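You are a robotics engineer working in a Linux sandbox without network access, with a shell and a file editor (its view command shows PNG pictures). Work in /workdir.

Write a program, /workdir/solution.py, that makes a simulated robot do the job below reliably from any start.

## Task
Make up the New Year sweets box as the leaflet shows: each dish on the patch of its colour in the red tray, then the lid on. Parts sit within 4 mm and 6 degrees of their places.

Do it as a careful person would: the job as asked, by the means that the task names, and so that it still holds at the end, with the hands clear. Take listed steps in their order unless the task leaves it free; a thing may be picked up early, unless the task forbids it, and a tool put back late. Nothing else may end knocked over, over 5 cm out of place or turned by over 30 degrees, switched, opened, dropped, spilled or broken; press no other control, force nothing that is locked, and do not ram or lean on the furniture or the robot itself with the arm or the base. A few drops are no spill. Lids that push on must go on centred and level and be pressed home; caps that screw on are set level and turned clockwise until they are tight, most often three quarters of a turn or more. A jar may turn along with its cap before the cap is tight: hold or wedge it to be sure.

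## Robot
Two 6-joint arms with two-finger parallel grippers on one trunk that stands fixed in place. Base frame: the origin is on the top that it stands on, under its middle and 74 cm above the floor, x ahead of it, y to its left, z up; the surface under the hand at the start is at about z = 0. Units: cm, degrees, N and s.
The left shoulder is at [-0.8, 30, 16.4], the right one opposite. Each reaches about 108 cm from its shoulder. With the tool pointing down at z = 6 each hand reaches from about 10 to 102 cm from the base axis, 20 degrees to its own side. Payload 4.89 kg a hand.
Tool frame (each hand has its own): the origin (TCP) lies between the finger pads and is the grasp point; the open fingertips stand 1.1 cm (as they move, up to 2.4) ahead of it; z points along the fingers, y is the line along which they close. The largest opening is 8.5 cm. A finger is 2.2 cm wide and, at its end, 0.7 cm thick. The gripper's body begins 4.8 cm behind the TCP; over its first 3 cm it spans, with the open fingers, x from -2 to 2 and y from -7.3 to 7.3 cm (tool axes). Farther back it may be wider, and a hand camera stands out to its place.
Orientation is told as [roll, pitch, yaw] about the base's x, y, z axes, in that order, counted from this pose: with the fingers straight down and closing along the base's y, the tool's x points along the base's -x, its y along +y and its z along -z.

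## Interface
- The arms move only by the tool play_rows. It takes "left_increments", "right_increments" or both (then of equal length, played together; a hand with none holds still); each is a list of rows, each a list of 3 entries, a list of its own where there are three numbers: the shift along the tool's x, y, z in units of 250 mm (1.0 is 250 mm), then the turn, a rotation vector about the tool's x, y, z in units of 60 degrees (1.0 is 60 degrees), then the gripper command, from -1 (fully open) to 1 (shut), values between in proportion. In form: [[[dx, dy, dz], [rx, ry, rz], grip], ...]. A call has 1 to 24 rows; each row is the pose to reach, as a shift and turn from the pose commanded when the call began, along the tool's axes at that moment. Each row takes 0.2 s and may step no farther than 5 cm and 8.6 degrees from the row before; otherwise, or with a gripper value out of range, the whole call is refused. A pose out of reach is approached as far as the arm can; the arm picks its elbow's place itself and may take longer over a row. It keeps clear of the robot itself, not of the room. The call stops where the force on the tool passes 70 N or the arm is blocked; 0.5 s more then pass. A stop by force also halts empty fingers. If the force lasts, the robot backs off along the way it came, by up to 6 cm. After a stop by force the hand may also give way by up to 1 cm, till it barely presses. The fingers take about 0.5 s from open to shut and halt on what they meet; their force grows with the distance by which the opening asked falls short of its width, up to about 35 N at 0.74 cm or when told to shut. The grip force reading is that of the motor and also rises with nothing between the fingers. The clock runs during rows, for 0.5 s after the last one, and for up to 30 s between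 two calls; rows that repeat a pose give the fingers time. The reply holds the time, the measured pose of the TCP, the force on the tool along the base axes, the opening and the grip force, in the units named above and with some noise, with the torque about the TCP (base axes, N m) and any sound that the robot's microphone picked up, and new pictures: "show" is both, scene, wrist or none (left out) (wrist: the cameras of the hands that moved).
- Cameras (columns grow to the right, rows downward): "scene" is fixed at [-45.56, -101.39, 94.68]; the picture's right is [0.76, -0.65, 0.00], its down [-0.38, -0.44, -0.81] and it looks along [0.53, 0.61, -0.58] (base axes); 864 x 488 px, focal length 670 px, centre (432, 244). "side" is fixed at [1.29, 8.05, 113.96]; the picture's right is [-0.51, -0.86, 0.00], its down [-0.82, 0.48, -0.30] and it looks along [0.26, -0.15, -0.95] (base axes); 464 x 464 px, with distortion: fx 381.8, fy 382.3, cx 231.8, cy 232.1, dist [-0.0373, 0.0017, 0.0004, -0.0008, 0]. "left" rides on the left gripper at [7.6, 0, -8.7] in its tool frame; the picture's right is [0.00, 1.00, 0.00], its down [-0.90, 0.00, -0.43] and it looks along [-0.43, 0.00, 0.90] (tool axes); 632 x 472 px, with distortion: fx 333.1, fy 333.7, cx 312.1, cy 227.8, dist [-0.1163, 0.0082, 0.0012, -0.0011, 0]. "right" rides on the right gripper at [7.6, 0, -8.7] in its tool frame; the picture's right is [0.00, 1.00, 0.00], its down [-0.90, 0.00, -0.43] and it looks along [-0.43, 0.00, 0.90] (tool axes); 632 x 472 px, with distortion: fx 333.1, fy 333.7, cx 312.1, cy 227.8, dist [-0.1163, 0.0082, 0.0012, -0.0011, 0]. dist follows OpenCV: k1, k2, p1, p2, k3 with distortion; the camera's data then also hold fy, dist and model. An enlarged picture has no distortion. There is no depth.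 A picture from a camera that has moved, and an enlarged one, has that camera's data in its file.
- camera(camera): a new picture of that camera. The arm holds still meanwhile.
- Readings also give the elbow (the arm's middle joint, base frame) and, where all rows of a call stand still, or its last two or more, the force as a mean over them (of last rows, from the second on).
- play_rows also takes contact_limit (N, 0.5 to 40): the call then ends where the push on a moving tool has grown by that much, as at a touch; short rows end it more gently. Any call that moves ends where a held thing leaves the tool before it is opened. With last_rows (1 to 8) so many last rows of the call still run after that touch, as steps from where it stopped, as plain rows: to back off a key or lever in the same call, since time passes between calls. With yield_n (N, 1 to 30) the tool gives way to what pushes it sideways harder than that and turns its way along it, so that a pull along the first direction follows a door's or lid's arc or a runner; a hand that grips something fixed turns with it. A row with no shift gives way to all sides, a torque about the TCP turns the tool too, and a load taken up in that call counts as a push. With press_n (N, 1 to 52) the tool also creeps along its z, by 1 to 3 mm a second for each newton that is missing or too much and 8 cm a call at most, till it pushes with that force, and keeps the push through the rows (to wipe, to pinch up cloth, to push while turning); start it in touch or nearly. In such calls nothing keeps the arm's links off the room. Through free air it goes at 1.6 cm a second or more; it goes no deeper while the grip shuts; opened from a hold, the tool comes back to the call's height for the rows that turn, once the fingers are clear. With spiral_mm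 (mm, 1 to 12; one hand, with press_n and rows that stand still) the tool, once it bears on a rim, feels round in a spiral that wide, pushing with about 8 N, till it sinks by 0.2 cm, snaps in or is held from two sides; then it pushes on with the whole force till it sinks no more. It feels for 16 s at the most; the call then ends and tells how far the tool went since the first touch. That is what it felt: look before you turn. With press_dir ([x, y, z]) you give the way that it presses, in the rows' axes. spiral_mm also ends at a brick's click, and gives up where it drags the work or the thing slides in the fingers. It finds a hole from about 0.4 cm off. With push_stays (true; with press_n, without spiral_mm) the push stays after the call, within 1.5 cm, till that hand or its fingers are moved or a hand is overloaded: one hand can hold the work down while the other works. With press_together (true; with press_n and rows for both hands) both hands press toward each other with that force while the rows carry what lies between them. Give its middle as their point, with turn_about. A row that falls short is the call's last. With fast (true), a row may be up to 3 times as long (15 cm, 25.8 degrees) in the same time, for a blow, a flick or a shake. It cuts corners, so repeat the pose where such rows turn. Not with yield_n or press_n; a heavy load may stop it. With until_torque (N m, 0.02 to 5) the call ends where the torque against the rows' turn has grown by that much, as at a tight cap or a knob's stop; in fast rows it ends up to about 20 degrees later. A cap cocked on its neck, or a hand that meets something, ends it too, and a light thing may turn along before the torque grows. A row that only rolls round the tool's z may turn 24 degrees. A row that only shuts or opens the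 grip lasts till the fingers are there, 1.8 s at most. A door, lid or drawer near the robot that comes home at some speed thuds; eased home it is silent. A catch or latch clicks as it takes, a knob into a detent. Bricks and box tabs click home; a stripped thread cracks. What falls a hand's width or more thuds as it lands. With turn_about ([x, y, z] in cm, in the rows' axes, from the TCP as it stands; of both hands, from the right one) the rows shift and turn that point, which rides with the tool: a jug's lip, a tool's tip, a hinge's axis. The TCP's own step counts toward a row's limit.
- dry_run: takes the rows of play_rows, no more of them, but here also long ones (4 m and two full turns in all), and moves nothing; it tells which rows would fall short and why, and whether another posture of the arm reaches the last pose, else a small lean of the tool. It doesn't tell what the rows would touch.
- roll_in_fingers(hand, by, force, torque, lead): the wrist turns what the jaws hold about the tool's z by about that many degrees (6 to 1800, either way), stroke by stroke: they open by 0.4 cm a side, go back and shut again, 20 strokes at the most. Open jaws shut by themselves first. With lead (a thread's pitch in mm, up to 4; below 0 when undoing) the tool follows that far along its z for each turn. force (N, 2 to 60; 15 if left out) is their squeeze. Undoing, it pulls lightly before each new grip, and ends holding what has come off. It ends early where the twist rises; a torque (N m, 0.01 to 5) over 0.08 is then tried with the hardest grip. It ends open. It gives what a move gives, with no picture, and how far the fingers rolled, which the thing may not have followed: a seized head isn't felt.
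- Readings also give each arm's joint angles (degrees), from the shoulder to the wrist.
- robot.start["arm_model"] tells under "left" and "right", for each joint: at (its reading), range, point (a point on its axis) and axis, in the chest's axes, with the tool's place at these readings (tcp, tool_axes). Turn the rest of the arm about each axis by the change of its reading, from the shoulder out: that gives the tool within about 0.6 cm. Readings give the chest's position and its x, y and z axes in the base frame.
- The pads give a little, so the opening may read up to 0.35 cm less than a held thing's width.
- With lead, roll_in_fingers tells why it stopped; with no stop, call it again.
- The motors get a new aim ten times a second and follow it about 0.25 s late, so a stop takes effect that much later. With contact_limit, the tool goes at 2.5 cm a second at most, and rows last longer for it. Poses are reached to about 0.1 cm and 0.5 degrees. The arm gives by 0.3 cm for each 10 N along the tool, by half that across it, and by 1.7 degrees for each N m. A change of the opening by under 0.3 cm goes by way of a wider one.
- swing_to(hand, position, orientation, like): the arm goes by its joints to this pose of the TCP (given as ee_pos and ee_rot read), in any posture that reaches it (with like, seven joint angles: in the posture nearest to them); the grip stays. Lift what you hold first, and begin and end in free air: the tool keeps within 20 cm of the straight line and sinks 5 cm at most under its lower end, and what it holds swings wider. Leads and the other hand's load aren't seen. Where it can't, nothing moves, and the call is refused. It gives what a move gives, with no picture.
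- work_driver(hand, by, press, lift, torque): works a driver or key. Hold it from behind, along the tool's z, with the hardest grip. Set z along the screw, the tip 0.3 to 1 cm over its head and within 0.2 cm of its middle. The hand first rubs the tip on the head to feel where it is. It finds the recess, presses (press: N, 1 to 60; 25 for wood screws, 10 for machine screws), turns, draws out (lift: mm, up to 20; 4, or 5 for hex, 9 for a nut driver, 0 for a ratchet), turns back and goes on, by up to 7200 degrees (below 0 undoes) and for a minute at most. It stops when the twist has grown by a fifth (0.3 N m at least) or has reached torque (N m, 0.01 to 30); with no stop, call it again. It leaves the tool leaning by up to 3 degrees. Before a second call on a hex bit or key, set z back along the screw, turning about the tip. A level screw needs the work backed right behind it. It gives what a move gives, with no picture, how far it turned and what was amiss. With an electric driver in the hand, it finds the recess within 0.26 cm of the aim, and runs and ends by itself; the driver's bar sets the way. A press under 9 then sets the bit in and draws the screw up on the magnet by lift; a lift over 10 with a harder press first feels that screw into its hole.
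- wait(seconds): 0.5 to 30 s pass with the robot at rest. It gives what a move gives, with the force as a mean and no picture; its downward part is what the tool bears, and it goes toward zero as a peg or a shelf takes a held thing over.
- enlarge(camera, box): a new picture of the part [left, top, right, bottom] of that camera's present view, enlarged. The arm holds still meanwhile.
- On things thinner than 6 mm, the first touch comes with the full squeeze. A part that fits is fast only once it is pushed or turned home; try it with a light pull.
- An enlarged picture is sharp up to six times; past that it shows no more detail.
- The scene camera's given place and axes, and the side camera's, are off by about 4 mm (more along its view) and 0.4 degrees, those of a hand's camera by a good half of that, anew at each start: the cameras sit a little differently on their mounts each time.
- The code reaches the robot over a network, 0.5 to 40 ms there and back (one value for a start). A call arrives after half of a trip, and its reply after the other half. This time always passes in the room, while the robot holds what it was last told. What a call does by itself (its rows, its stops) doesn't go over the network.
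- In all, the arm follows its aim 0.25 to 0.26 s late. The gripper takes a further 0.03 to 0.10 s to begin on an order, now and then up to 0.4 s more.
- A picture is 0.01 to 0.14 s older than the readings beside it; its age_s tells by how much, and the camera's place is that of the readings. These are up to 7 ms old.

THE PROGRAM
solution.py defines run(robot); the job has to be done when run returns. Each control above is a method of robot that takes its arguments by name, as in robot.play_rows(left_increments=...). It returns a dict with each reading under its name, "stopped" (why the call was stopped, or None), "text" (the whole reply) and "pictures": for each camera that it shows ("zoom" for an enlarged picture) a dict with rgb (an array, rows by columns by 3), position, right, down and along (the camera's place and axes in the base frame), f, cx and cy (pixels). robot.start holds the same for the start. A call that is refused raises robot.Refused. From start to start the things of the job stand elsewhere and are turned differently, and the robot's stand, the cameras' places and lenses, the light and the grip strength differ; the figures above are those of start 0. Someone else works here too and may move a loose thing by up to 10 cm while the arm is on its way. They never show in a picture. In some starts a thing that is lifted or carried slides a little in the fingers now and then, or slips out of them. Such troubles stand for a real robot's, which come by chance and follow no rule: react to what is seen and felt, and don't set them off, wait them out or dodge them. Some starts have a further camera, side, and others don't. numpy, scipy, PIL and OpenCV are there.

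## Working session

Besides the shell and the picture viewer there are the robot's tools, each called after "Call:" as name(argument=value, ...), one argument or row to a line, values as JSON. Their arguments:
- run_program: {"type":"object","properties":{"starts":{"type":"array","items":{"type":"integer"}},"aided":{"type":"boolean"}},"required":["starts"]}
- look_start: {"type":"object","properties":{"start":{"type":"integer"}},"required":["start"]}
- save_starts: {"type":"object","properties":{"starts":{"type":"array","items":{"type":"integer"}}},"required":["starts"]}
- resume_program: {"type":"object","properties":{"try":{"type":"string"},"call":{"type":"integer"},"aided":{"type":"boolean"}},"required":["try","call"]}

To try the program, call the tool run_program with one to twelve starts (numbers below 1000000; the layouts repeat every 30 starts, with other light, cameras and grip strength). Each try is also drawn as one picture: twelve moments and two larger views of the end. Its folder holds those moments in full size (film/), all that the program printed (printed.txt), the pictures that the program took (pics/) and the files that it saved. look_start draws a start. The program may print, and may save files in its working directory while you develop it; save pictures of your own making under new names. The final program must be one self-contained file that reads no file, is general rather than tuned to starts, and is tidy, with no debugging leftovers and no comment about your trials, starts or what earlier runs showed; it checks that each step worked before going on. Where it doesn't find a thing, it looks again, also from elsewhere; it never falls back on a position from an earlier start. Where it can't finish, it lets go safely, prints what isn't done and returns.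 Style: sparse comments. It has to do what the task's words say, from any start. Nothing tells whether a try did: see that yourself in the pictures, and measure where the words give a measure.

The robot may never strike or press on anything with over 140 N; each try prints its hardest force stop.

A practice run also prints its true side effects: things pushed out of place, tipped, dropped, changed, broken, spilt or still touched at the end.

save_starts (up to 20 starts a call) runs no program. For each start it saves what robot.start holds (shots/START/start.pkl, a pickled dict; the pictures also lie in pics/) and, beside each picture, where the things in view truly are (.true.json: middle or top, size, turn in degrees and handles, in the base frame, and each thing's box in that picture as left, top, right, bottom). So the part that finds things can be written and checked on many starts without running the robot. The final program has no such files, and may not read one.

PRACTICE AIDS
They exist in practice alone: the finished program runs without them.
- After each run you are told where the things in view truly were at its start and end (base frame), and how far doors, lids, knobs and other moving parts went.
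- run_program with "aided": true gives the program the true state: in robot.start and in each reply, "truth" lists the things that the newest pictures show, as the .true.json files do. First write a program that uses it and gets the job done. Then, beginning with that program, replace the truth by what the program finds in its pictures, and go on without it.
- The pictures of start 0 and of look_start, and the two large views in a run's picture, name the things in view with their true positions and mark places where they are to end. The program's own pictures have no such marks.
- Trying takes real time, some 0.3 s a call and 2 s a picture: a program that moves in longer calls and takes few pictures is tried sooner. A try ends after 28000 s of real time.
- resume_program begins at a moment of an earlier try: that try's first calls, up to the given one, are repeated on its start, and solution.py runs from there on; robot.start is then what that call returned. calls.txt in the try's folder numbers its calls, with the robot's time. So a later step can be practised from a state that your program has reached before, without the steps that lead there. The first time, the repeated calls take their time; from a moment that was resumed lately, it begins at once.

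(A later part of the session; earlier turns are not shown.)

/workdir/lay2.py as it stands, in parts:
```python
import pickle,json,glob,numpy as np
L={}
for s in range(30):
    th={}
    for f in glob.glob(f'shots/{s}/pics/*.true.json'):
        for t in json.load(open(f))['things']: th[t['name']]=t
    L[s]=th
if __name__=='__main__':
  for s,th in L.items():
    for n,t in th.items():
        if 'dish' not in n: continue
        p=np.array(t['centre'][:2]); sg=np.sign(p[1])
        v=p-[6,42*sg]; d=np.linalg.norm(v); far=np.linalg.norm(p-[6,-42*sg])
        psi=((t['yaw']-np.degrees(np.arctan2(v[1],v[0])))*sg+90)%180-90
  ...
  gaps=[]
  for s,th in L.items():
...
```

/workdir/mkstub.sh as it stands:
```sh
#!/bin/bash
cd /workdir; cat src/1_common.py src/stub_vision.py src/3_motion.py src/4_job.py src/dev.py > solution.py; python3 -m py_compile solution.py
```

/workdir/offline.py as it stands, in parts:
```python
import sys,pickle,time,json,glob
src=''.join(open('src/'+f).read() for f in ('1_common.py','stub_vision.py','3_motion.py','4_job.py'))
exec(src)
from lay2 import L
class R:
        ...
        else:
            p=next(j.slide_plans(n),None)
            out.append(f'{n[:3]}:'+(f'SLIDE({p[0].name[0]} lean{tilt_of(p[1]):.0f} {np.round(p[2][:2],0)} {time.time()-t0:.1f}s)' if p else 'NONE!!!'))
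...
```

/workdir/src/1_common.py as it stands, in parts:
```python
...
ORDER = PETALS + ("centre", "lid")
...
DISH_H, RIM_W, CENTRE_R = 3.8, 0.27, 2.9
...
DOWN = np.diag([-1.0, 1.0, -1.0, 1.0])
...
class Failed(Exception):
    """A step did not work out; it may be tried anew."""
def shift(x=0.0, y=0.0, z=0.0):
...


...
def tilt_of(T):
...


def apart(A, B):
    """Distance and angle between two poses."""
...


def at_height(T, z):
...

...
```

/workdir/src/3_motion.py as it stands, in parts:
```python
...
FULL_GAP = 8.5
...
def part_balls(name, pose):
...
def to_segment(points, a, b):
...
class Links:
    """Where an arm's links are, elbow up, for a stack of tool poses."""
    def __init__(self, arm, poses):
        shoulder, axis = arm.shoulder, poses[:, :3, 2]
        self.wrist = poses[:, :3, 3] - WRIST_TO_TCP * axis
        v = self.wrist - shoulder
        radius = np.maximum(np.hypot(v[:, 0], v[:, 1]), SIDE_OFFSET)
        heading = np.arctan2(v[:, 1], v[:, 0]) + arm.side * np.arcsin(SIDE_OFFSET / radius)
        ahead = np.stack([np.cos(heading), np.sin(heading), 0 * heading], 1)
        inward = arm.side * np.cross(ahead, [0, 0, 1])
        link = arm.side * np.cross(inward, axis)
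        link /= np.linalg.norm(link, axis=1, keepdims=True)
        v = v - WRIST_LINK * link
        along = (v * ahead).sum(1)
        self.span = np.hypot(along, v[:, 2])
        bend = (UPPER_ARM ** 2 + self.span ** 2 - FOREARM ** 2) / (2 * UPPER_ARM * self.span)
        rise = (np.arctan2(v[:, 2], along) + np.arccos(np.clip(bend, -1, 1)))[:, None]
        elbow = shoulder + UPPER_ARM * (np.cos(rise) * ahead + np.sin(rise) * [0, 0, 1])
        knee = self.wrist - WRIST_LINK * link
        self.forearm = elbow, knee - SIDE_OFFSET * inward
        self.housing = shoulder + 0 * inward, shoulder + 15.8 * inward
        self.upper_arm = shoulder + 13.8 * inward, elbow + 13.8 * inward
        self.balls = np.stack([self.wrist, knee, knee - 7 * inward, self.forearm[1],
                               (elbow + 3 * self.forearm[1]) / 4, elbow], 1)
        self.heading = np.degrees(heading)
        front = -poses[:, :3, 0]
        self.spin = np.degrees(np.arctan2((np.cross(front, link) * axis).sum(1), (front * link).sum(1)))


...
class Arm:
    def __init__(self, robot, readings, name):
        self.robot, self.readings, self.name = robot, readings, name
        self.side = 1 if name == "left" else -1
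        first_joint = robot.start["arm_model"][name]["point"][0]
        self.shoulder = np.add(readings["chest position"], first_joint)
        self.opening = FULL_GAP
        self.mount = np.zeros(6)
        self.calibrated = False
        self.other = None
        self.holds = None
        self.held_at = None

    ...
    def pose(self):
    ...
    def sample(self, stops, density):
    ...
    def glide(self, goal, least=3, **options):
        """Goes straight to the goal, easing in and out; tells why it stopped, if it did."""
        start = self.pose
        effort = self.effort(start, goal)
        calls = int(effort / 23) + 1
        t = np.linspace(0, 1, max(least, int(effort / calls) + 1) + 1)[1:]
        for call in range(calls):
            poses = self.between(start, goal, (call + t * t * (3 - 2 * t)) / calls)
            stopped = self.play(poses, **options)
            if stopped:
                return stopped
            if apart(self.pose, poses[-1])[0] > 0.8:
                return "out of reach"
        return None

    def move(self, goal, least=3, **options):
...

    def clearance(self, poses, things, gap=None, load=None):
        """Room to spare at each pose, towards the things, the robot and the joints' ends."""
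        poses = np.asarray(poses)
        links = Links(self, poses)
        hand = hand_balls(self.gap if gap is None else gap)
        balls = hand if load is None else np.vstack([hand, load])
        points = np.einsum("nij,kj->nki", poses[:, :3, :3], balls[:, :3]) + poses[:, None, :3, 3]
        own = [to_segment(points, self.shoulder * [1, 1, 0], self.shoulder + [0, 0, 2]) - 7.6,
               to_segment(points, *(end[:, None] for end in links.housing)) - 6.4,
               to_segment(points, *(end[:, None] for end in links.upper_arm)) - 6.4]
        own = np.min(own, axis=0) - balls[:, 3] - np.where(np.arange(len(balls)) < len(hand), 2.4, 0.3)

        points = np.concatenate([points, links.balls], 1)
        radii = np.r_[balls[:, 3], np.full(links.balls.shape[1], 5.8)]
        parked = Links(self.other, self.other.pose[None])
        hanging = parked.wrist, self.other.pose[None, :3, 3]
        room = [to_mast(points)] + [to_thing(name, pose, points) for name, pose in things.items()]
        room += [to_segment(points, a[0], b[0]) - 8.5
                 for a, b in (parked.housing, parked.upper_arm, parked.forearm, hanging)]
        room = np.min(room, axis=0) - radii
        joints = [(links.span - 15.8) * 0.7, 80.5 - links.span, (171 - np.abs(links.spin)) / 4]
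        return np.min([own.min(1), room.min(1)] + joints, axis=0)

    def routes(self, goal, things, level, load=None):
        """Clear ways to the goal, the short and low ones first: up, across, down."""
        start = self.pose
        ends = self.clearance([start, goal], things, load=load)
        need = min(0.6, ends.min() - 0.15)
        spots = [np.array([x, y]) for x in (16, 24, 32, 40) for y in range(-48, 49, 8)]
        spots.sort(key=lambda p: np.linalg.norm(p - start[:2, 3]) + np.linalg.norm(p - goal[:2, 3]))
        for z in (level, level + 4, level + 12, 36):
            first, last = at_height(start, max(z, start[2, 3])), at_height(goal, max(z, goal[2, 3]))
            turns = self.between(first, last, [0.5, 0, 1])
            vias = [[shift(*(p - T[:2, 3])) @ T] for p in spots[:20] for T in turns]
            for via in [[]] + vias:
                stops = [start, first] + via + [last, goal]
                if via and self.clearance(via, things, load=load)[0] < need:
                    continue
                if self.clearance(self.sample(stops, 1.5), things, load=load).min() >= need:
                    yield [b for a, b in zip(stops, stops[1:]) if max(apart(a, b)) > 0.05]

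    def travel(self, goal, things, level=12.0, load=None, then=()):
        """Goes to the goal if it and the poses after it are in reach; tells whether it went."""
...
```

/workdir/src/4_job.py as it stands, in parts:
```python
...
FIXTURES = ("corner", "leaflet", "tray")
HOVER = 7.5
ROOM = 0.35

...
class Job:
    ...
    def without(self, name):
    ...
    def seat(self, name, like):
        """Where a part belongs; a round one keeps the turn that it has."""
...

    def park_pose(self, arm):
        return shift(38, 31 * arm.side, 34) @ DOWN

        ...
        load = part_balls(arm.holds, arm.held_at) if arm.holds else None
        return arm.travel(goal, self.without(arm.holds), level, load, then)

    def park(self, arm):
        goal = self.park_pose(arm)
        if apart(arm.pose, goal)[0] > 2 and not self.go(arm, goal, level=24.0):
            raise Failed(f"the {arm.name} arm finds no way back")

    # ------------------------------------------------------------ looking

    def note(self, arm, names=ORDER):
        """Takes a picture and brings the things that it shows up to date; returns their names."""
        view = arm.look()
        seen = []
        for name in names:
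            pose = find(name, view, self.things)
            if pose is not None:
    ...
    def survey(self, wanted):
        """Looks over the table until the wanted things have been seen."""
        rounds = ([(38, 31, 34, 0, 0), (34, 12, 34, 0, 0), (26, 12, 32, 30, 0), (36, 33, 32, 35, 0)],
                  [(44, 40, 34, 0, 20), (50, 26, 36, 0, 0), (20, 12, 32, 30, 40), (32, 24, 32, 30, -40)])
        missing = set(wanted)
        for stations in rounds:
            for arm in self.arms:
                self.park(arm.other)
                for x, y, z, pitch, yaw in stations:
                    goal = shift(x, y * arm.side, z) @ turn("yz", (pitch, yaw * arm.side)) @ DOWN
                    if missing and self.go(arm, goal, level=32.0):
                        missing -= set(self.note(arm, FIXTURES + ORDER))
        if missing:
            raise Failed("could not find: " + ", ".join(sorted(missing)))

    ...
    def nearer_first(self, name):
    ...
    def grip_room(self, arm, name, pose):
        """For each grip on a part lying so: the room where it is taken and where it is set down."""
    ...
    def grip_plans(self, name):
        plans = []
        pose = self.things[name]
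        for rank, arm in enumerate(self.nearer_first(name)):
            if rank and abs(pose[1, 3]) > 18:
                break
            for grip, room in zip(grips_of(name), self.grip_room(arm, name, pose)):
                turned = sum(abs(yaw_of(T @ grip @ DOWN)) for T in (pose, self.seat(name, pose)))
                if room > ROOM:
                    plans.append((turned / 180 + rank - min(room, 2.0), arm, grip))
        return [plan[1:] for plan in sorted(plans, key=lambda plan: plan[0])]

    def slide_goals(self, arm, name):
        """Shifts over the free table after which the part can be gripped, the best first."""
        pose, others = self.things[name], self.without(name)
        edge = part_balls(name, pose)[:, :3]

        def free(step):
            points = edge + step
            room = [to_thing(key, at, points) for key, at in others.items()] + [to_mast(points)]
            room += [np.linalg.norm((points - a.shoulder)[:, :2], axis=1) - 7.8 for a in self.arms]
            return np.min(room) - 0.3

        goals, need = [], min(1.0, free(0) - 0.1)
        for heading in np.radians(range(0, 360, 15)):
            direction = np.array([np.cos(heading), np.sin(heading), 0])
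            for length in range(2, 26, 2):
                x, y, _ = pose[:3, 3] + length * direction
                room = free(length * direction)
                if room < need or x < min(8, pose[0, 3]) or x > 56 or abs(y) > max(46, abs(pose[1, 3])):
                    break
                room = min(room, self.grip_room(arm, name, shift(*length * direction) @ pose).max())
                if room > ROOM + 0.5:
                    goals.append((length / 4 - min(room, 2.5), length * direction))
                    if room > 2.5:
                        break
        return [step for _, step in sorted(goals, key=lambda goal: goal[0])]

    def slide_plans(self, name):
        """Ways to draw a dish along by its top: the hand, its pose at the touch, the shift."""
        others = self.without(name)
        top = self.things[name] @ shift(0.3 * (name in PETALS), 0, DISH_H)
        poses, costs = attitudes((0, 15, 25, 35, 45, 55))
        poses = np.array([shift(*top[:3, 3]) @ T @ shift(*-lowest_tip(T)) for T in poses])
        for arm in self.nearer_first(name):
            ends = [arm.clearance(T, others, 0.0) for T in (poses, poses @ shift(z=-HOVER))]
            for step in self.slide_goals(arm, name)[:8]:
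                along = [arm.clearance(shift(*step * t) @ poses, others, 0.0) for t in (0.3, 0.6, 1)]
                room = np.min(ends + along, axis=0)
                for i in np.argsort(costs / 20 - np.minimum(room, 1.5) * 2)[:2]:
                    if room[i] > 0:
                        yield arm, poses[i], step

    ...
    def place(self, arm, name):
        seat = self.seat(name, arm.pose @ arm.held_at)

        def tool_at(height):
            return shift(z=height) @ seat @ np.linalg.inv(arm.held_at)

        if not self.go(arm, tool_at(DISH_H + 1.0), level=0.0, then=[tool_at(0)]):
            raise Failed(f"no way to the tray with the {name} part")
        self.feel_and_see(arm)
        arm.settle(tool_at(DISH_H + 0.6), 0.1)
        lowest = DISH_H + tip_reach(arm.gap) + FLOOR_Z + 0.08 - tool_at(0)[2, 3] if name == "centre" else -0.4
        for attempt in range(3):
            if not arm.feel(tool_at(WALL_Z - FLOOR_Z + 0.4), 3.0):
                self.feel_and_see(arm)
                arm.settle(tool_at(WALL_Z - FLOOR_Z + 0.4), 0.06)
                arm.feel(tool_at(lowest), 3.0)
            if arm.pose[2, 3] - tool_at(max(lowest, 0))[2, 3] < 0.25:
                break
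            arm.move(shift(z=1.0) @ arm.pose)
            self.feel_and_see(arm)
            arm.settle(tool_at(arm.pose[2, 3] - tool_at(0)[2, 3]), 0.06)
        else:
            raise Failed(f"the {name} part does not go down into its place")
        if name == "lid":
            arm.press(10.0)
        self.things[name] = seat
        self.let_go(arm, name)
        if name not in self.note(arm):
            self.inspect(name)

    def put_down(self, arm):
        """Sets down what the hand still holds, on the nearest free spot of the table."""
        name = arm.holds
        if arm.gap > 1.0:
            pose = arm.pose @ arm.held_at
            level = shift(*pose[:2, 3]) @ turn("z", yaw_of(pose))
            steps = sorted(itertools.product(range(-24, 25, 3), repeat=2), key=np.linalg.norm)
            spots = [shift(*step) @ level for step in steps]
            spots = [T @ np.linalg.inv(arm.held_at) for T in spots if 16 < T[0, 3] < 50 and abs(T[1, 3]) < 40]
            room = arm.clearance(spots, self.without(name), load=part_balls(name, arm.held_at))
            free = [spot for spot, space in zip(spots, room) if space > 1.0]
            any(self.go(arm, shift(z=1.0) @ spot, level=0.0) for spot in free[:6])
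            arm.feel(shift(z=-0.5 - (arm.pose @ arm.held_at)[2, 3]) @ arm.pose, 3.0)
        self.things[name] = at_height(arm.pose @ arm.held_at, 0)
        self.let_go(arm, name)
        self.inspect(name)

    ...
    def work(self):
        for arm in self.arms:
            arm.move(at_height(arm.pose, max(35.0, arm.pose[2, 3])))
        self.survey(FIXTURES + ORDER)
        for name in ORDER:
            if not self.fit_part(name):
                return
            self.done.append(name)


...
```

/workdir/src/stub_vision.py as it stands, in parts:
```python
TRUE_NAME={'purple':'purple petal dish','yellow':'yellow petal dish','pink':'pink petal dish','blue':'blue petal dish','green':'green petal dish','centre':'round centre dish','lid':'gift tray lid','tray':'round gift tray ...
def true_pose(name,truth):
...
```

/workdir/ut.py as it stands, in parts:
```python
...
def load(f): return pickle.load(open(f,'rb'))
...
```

```bash
cd /workdir && python3 - <<'EOF'
p='src/3_motion.py'
s=open(p).read()
s=s.replace('''        self.balls = np.stack([self.wrist, knee, knee - 7 * inward, self.forearm[1],
                               (elbow + 3 * self.forearm[1]) / 4, elbow], 1)
''','''        joints = [self.wrist, knee, knee - 7 * inward, self.forearm[1], elbow, elbow + 7 * inward,
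                  self.upper_arm[1]]
        tubes = [a + t * (b - a) for a, b in (self.forearm, self.upper_arm) for t in np.arange(1, 6) / 6]
        self.balls = np.stack(joints + tubes, 1)
        self.radii = np.r_[np.full(len(joints), 5.8), np.full(len(tubes), 5.0)]
''')
s=s.replace('''np.r_[balls[:, 3], np.full(links.balls.shape[1], 5.8)]''','''np.r_[balls[:, 3], links.radii]''')
s=s.replace('''        hanging = parked.wrist, self.other.pose[None, :3, 3]
''','''        column = self.other.shoulder[None] * [1, 1, 0], self.other.shoulder[None] + [0, 0, 2]
        hanging = parked.wrist, self.other.pose[None, :3, 3]
''')
s=s.replace('''        room += [to_segment(points, a[0], b[0]) - 8.5
                 for a, b in (parked.housing, parked.upper_arm, parked.forearm, hanging)]
''','''        room += [to_segment(points, a[0], b[0]) - 9.0
                 for a, b in (column, parked.housing, parked.upper_arm, parked.forearm, hanging)]
''')
open(p,'w').write(s)
p='src/4_job.py'
s=open(p).read()
s=s.replace('''            if rank and abs(pose[1, 3]) > 18:
                break
''','')
s=s.replace("shift(38, 31 * arm.side, 34)","shift(*PARK * [1, arm.side, 1])")
s=s.replace('''HOVER = 7.5
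''','''PARK = np.array([32, 24, 56])
HOVER = 7.5
''')
open(p,'w').write(s)
p='offline.py'
s=open(p).read()
s=s.replace("p=next(j.slide_plans(n),None)","p=next(j.slide_plans(n),None) if not os.environ.get('Q') else None").replace("import sys","import os,sys").replace("from lay2","if os.environ.get('PARK'): PARK=np.array(eval(os.environ['PARK']))\nfrom lay2")
open(p,'w').write(s)
EOF
for P in "[32,24,56]" "[32,30,56]" "[30,16,56]" "[34,20,64]"; do echo $P $(Q=1 PARK=$P python3 offline.py | grep -o NONE | wc -l); done; python3 offline.py
```

```text
[32,24,56] 44
[32,30,56] 57
[30,16,56] 33
[34,20,64] 41
0 pur:r0.7 yel:r3.6 pin:r1.1 blu:SLIDE(r lean25 [ 3. 10.] 2.4s) gre:l5.9 cen:l5.4 lid:r6.2
1 pur:l2.4 yel:SLIDE(l lean25 [  3. -12.] 3.4s) pin:r1.7 blu:l3.3 gre:l4.3 cen:l8.1 lid:r11.5
2 pur:l3.3 yel:r1.4 pin:r2.8 blu:l1.0 gre:l5.6 cen:SLIDE(l lean15 [ 7. -7.] 3.9s) lid:r9.0
3 pur:l1.2 yel:r4.0 pin:r3.0 blu:SLIDE(r lean15 [5. 9.] 3.5s) gre:l7.8 cen:l3.9 lid:r10.9
4 pur:SLIDE(l lean15 [ 4. -7.] 3.6s) yel:l3.0 pin:SLIDE(r lean15 [2. 8.] 2.6s) blu:r3.0 gre:l5.2 cen:l7.0 lid:r8.6
5 pur:l2.6 yel:r0.7 pin:r1.6 blu:SLIDE(r lean15 [5. 9.] 3.4s) gre:l5.4 cen:l6.1 lid:r10.2
6 pur:SLIDE(l lean25 [ -4. -15.] 3.1s) yel:SLIDE(l lean15 [12. -3.] 2.2s) pin:SLIDE(l lean25 [3. 3.] 2.2s) blu:l4.6 gre:l4.9 cen:l7.2 lid:r5.3
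7 pur:SLIDE(l lean25 [14.  0.] 1.9s) yel:r3.5 pin:r2.1 blu:l4.5 gre:l4.3 cen:l4.4 lid:r12.5
8 pur:l4.6 yel:r4.5 pin:SLIDE(r lean15 [ 3. 10.] 2.9s) blu:SLIDE(r lean35 [ 6. 21.] 2.4s) gre:l5.1 cen:l1.3 lid:r9.4
9 pur:l4.1 yel:SLIDE(l lean15 [ 6. -6.] 2.8s) pin:r3.8 blu:l2.7 gre:l3.5 cen:l7.1 lid:r10.8
10 pur:SLIDE(l lean45 [14. -4.] 2.9s) yel:l5.2 pin:r2.7 blu:SLIDE(r lean0 [4. 0.] 2.5s) gre:l1.1 cen:l3.9 lid:r9.1
11 pur:SLIDE(l lean25 [  3. -12.] 2.2s) yel:l3.4 pin:r7.2 blu:SLIDE(r lean25 [12.  7.] 3.2s) gre:l3.7 cen:l9.6 lid:r5.3
12 pur:l2.3 yel:l4.8 pin:r7.5 blu:SLIDE(r lean15 [ 3. 10.] 3.3s) gre:l4.0 cen:r5.6 lid:r5.3
13 pur:r0.6 yel:SLIDE(l lean35 [ 10. -10.] 3.5s) pin:r3.3 blu:SLIDE(r lean15 [ 3. 12.] 3.4s) gre:l8.4 cen:l6.5 lid:r10.9
14 pur:SLIDE(l lean15 [ 2. -8.] 2.3s) yel:r3.6 pin:r4.4 blu:l3.0 gre:l6.2 cen:l7.2 lid:r8.6
15 pur:SLIDE(l lean15 [-0. -4.] 2.4s) yel:SLIDE(l lean15 [4. 0.] 2.0s) pin:SLIDE(r lean15 [-0. -4.] 2.6s) blu:l1.5 gre:l4.3 cen:l6.3 lid:r5.3
16 pur:r4.1 yel:SLIDE(l lean25 [ 7. -7.] 3.0s) pin:r0.5 blu:l2.0 gre:l4.0 cen:l7.0 lid:r8.7
17 pur:l4.0 yel:SLIDE(l lean15 [8. 0.] 2.4s) pin:r3.9 blu:l1.1 gre:l4.3 cen:r6.2 lid:r5.3
18 pur:r1.3 yel:r2.5 pin:r1.4 blu:SLIDE(r lean15 [3. 5.] 3.1s) gre:l4.4 cen:l6.3 lid:r9.1
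19 pur:SLIDE(l lean15 [ 2. -6.] 1.8s) yel:r0.4 pin:r1.1 blu:SLIDE(r lean15 [3. 5.] 2.7s) gre:l4.7 cen:r1.9 lid:r7.7
20 pur:r3.9 yel:l5.0 pin:r0.5 blu:SLIDE(r lean15 [6. 0.] 2.2s) gre:l3.7 cen:l2.5 lid:r9.1
21 pur:l1.6 yel:r3.1 pin:r1.3 blu:SLIDE(r lean25 [15. -4.] 3.2s) gre:l6.9 cen:l9.4 lid:r10.9
22 pur:l5.3 yel:r1.4 pin:l5.6 blu:l1.4 gre:l4.5 cen:l4.9 lid:r12.5
23 pur:l2.6 yel:l1.4 pin:r3.2 blu:SLIDE(r lean25 [ 6. 10.] 3.4s) gre:l4.1 cen:l9.0 lid:r10.9
24 pur:l1.3 yel:r4.8 pin:r2.7 blu:SLIDE(r lean25 [ 3. 12.] 2.9s) gre:l5.8 cen:l8.2 lid:r8.5
25 pur:r2.6 yel:SLIDE(l lean15 [12.  0.] 2.4s) pin:r2.6 blu:SLIDE(r lean25 [ 7. 12.] 2.9s) gre:l8.2 cen:l7.5 lid:r9.7
26 pur:r3.7 yel:SLIDE(l lean35 [14. -8.] 3.0s) pin:r4.4 blu:SLIDE(r lean25 [8. 8.] 3.1s) gre:l3.3 cen:l7.8 lid:r7.8
27 pur:r1.7 yel:SLIDE(l lean15 [6. 0.] 1.8s) pin:r4.8 blu:SLIDE(r lean35 [ 4. 15.] 2.7s) gre:l7.7 cen:r2.4 lid:r7.6
28 pur:r5.1 yel:SLIDE(l lean15 [ 1. -4.] 2.3s) pin:r2.8 blu:SLIDE(r lean15 [7. 7.] 3.4s) gre:l5.1 cen:l3.8 lid:r7.9
29 pur:SLIDE(l lean15 [ 3. -3.] 2.7s) yel:r1.9 pin:r1.5 blu:SLIDE(r lean25 [10.  6.] 3.6s) gre:l4.8 cen:l4.1 lid:r10.3
```

```bash
cd /workdir && sed -i 's/PARK = np.array(\[32, 24, 56\])/PARK = np.array([30, 16, 56])/' src/4_job.py && cat > offline2.py <<'EOF'
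import os,sys,pickle,time
exec(''.join(open('src/'+f).read() for f in ('1_common.py','stub_vision.py','3_motion.py','4_job.py')))
from lay2 import L
class R:
    class Refused(Exception): pass
def job(s):
    r=R(); r.start=pickle.load(open(f'shots/{s}/start.pkl','rb'))
    j=Job(r); rd=j.arms[0].readings
    for a in j.arms: rd[a.name+'_ee_pos']=j.park_pose(a)[:3,3]; rd[a.name+'_ee_rot']=[0,0,0]
    for n in TRUE_NAME:
        T,_=true_pose(n,list(L[s].values()))
        j.things[n]=T if T is not None else shift(32,2 if s!=20 else -3) if s!=17 else shift(32,12)
    j.things['corner']=shift(74,j.things['tray'][1,3]+60)
    return j
if __name__=='__main__':
  for s in (map(int,sys.argv[1:]) if sys.argv[1:] else range(30)):
    j=job(s); out=[]
    for n in ORDER:
        t0=time.time(); pl=j.grip_plans(n)
        if pl:
            a,g=pl[0]; ok=next(a.routes(shift(z=HOVER)@j.things[n]@g,j.things,12),None)
            out.append(f'{n[:3]}:{a.name[0]}{len(ok) if ok else "NOROUTE"}')
        else:
            r=''
            for a,T,st in itertools.islice(j.slide_plans(n),4):
                a.readings[a.name+'_finger_gap']=0
                ok=next(a.routes(T@shift(z=-HOVER),j.things,12),None); r+=f'{a.name[0]}{tilt_of(T):.0f}:{len(ok) if ok else "X"} '
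                if ok: break
            out.append(f'{n[:3]}:SLIDE({r}{time.time()-t0:.1f}s)')
        j.things[n]=j.seat(n,j.things[n]); j.done.append(n)
    print(s,' '.join(out))
EOF
python3 offline2.py
```

```text
0 pur:r2 yel:r3 pin:r2 blu:SLIDE(r25:1 2.7s) gre:l3 cen:l1 lid:r1
1 pur:l2 yel:SLIDE(l25:1 3.6s) pin:r2 blu:l3 gre:l2 cen:l1 lid:r1
2 pur:l2 yel:r3 pin:r2 blu:l3 gre:l2 cen:SLIDE(l15:2 4.2s) lid:r1
3 pur:l2 yel:r3 pin:r2 blu:l3 gre:l2 cen:l1 lid:r1
4 pur:r3 yel:l2 pin:SLIDE(r15:1 2.5s) blu:r2 gre:l2 cen:l1 lid:r1
5 pur:l2 yel:r3 pin:r2 blu:l3 gre:l2 cen:l1 lid:r1
6 pur:r3 yel:SLIDE(l15:1 2.3s) pin:SLIDE(l25:1 1.9s) blu:l3 gre:l2 cen:l1 lid:r1
7 pur:SLIDE(l25:1 2.0s) yel:r3 pin:r2 blu:l3 gre:l2 cen:l1 lid:r1
8 pur:l2 yel:r3 pin:SLIDE(r15:1 2.5s) blu:SLIDE(r35:1 2.2s) gre:l3 cen:l1 lid:r1
9 pur:l2 yel:SLIDE(l15:2 2.6s) pin:r2 blu:l3 gre:l2 cen:l1 lid:r1
10 pur:SLIDE(l45:3 2.9s) yel:l2 pin:r2 blu:SLIDE(r0:1 2.3s) gre:l3 cen:l1 lid:r1
11 pur:SLIDE(l25:1 2.2s) yel:l2 pin:r2 blu:l3 gre:l2 cen:l1 lid:r1
12 pur:l2 yel:l2 pin:r2 blu:SLIDE(r15:1 3.2s) gre:l2 cen:r2 lid:r1
13 pur:r2 yel:SLIDE(l35:1 3.6s) pin:r2 blu:l3 gre:l2 cen:l1 lid:r1
14 pur:SLIDE(l15:1 2.3s) yel:r3 pin:r2 blu:l3 gre:l2 cen:l1 lid:r1
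15 pur:SLIDE(l15:1 2.3s) yel:SLIDE(l15:1 2.0s) pin:SLIDE(r15:1 2.2s) blu:l3 gre:l2 cen:l1 lid:r1
16 pur:r3 yel:SLIDE(l25:1 2.5s) pin:r2 blu:l3 gre:l2 cen:l1 lid:r1
17 pur:l2 yel:SLIDE(l15:2 2.2s) pin:r2 blu:l3 gre:l2 cen:r2 lid:r1
18 pur:r3 yel:r3 pin:r2 blu:SLIDE(r15:1 3.1s) gre:l2 cen:l1 lid:r1
19 pur:SLIDE(l15:1 1.8s) yel:rNOROUTE pin:r2 blu:l3 gre:l2 cen:r2 lid:r1
20 pur:r3 yel:l2 pin:r2 blu:SLIDE(r15:1 2.0s) gre:l2 cen:l1 lid:r1
21 pur:l2 yel:r3 pin:r2 blu:SLIDE(r25:1 3.1s) gre:l2 cen:l1 lid:r1
22 pur:l2 yel:r3 pin:l3 blu:l3 gre:l2 cen:l1 lid:r1
23 pur:l2 yel:l2 pin:r2 blu:SLIDE(r25:1 3.1s) gre:l2 cen:l1 lid:r1
24 pur:l2 yel:r3 pin:r2 blu:SLIDE(r25:1 2.7s) gre:l2 cen:l1 lid:r1
25 pur:r3 yel:SLIDE(l15:1 2.2s) pin:r2 blu:SLIDE(r25:1 2.4s) gre:l2 cen:l1 lid:r1
26 pur:r3 yel:SLIDE(l35:1 2.5s) pin:r2 blu:SLIDE(r25:1 2.6s) gre:l2 cen:l1 lid:r1
27 pur:r3 yel:SLIDE(l15:1 1.4s) pin:r2 blu:l3 gre:l2 cen:r2 lid:r1
28 pur:r3 yel:r2 pin:r2 blu:l3 gre:l2 cen:l1 lid:r1
29 pur:r2 yel:r3 pin:r2 blu:SLIDE(r25:1 3.1s) gre:l2 cen:l1 lid:r1
```

```bash
cd /workdir && python3 - <<'EOF'
p='src/3_motion.py'
s=open(p).read()
s=s.replace('''        self.opening = FULL_GAP
''','''        self.rest = shift(30, 16 * self.side, 56) @ DOWN
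        self.opening = FULL_GAP
''',1)
s=s.replace('''    def clearance(self, poses, things, gap=None, load=None):
        """Room to spare at each pose, towards the things, the robot and the joints' ends."""''','''    def clearance(self, poses, things, gap=None, load=None, other=None):
        """Room to spare at each pose, towards the things, the robot and the joints' ends."""''')
s=s.replace('''        parked = Links(self.other, self.other.pose[None])
''','''        other = (self.other.rest if other is None else other)[None]
        parked = Links(self.other, other)
''')
s=s.replace('''parked.wrist, self.other.pose[None, :3, 3]''','''parked.wrist, other[:, :3, 3]''')
s=s.replace('''        start = self.pose
        ends = self.clearance([start, goal], things, load=load)
        need = min(0.6, ends.min() - 0.15)
''','''        def room(poses):
            return self.clearance(poses, things, load=load, other=self.other.pose).min()

        start = self.pose
        need = min(0.6, room([start]) - 0.15, room([goal]) - 0.15)
''')
s=s.replace('''                if via and self.clearance(via, things, load=load)[0] < need:
                    continue
                if self.clearance(self.sample(stops, 1.5), things, load=load).min() >= need:
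''','''                if room(stops) >= need and room(self.sample(stops, 1.5)) >= need:
''')
s=s.replace('''        for z in (level, level + 4, level + 12, 36):
''','''        for z in (level, level + 4, level + 12, 36) if room([goal]) > -0.3 else ():
''')
open(p,'w').write(s)

p='src/4_job.py'
s=open(p).read()
s=s.replace('''PARK = np.array([30, 16, 56])
''','')
a=s.index("    def park_pose"); b=s.index("    # ------------------------------------------------------------ looking")
s=s[:a]+'''    def park(self, arm):
        if apart(arm.pose, arm.rest)[0] > 2 and not arm.travel(arm.rest, self.things, level=18.0):
            raise Failed(f"the {arm.name} arm finds no way back")

    def go(self, arm, goal, level=12.0, then=()):
        """Takes the hand and its load to the goal, if there is a way."""
        self.park(arm.other)
        load = part_balls(arm.holds, arm.held_at) if arm.holds else None
        return arm.travel(goal, self.without(arm.holds), level, load, then)

'''+s[b:]
s=s.replace('''                self.park(arm.other)
                for x, y''','''                for x, y''')
s=s.replace('''            self.park(arm.other)
''','').replace('''        self.park(arm.other)
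        views''','''        views''')
s=s.replace('''    def slide_goals(self, arm, name):''','''    def slide_goals(self, name):''')
s=s.replace('''                room = min(room, self.grip_room(arm, name, shift(*length * direction) @ pose).max())
                if room > ROOM + 0.5:''','''                arm = self.arms[int(y < 0)]
                room = min(room, self.grip_room(arm, name, shift(*length * direction) @ pose).max())
                if room > ROOM + 0.5 and length > 3:''')
s=s.replace('''        for arm in self.nearer_first(name):
            ends =''','''        steps = self.slide_goals(name)[:8]
        for arm in self.nearer_first(name):
            ends =''')
s=s.replace("for step in self.slide_goals(arm, name)[:8]:","for step in steps:")
s=s.replace('''        if not self.go(arm, tool_at(DISH_H + 1.0), level=0.0, then=[tool_at(0)]):''','''        above = tool_at(DISH_H + 0.9)
        if not self.go(arm, above, level=above[2, 3], then=[tool_at(0)]):''')
s=s.replace('''shift(z=1.0) @ spot, level=0.0)''','''shift(z=1.0) @ spot, level=spot[2, 3] + 5.3)''')
s=s.replace('''            arm.move(at_height(arm.pose, max(35.0, arm.pose[2, 3])))
''','''            arm.move(at_height(arm.pose, max(35.0, arm.pose[2, 3])))
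''')
open(p,'w').write(s)
for p in ('offline.py','offline2.py'):
    s=open(p).read().replace('j.park_pose(a)','a.rest'); open(p,'w').write(s)
EOF
grep -n "park" src/4_job.py; python3 offline2.py 0 8 19; ./mkstub.sh
```

```text
71:    def park(self, arm):
77:        self.park(arm.other)
375:            job.park(arm)
0 pur:r2 yel:r3 pin:r2 blu:SLIDE(r25:1 1.3s) gre:l3 cen:l1 lid:r1
8 pur:l2 yel:r3 pin:SLIDE(r15:1 1.5s) blu:SLIDE(r35:1 1.5s) gre:l3 cen:l1 lid:r1
19 pur:SLIDE(l15:1 1.2s) yel:rNOROUTE pin:r2 blu:l3 gre:l2 cen:r2 lid:r1
```

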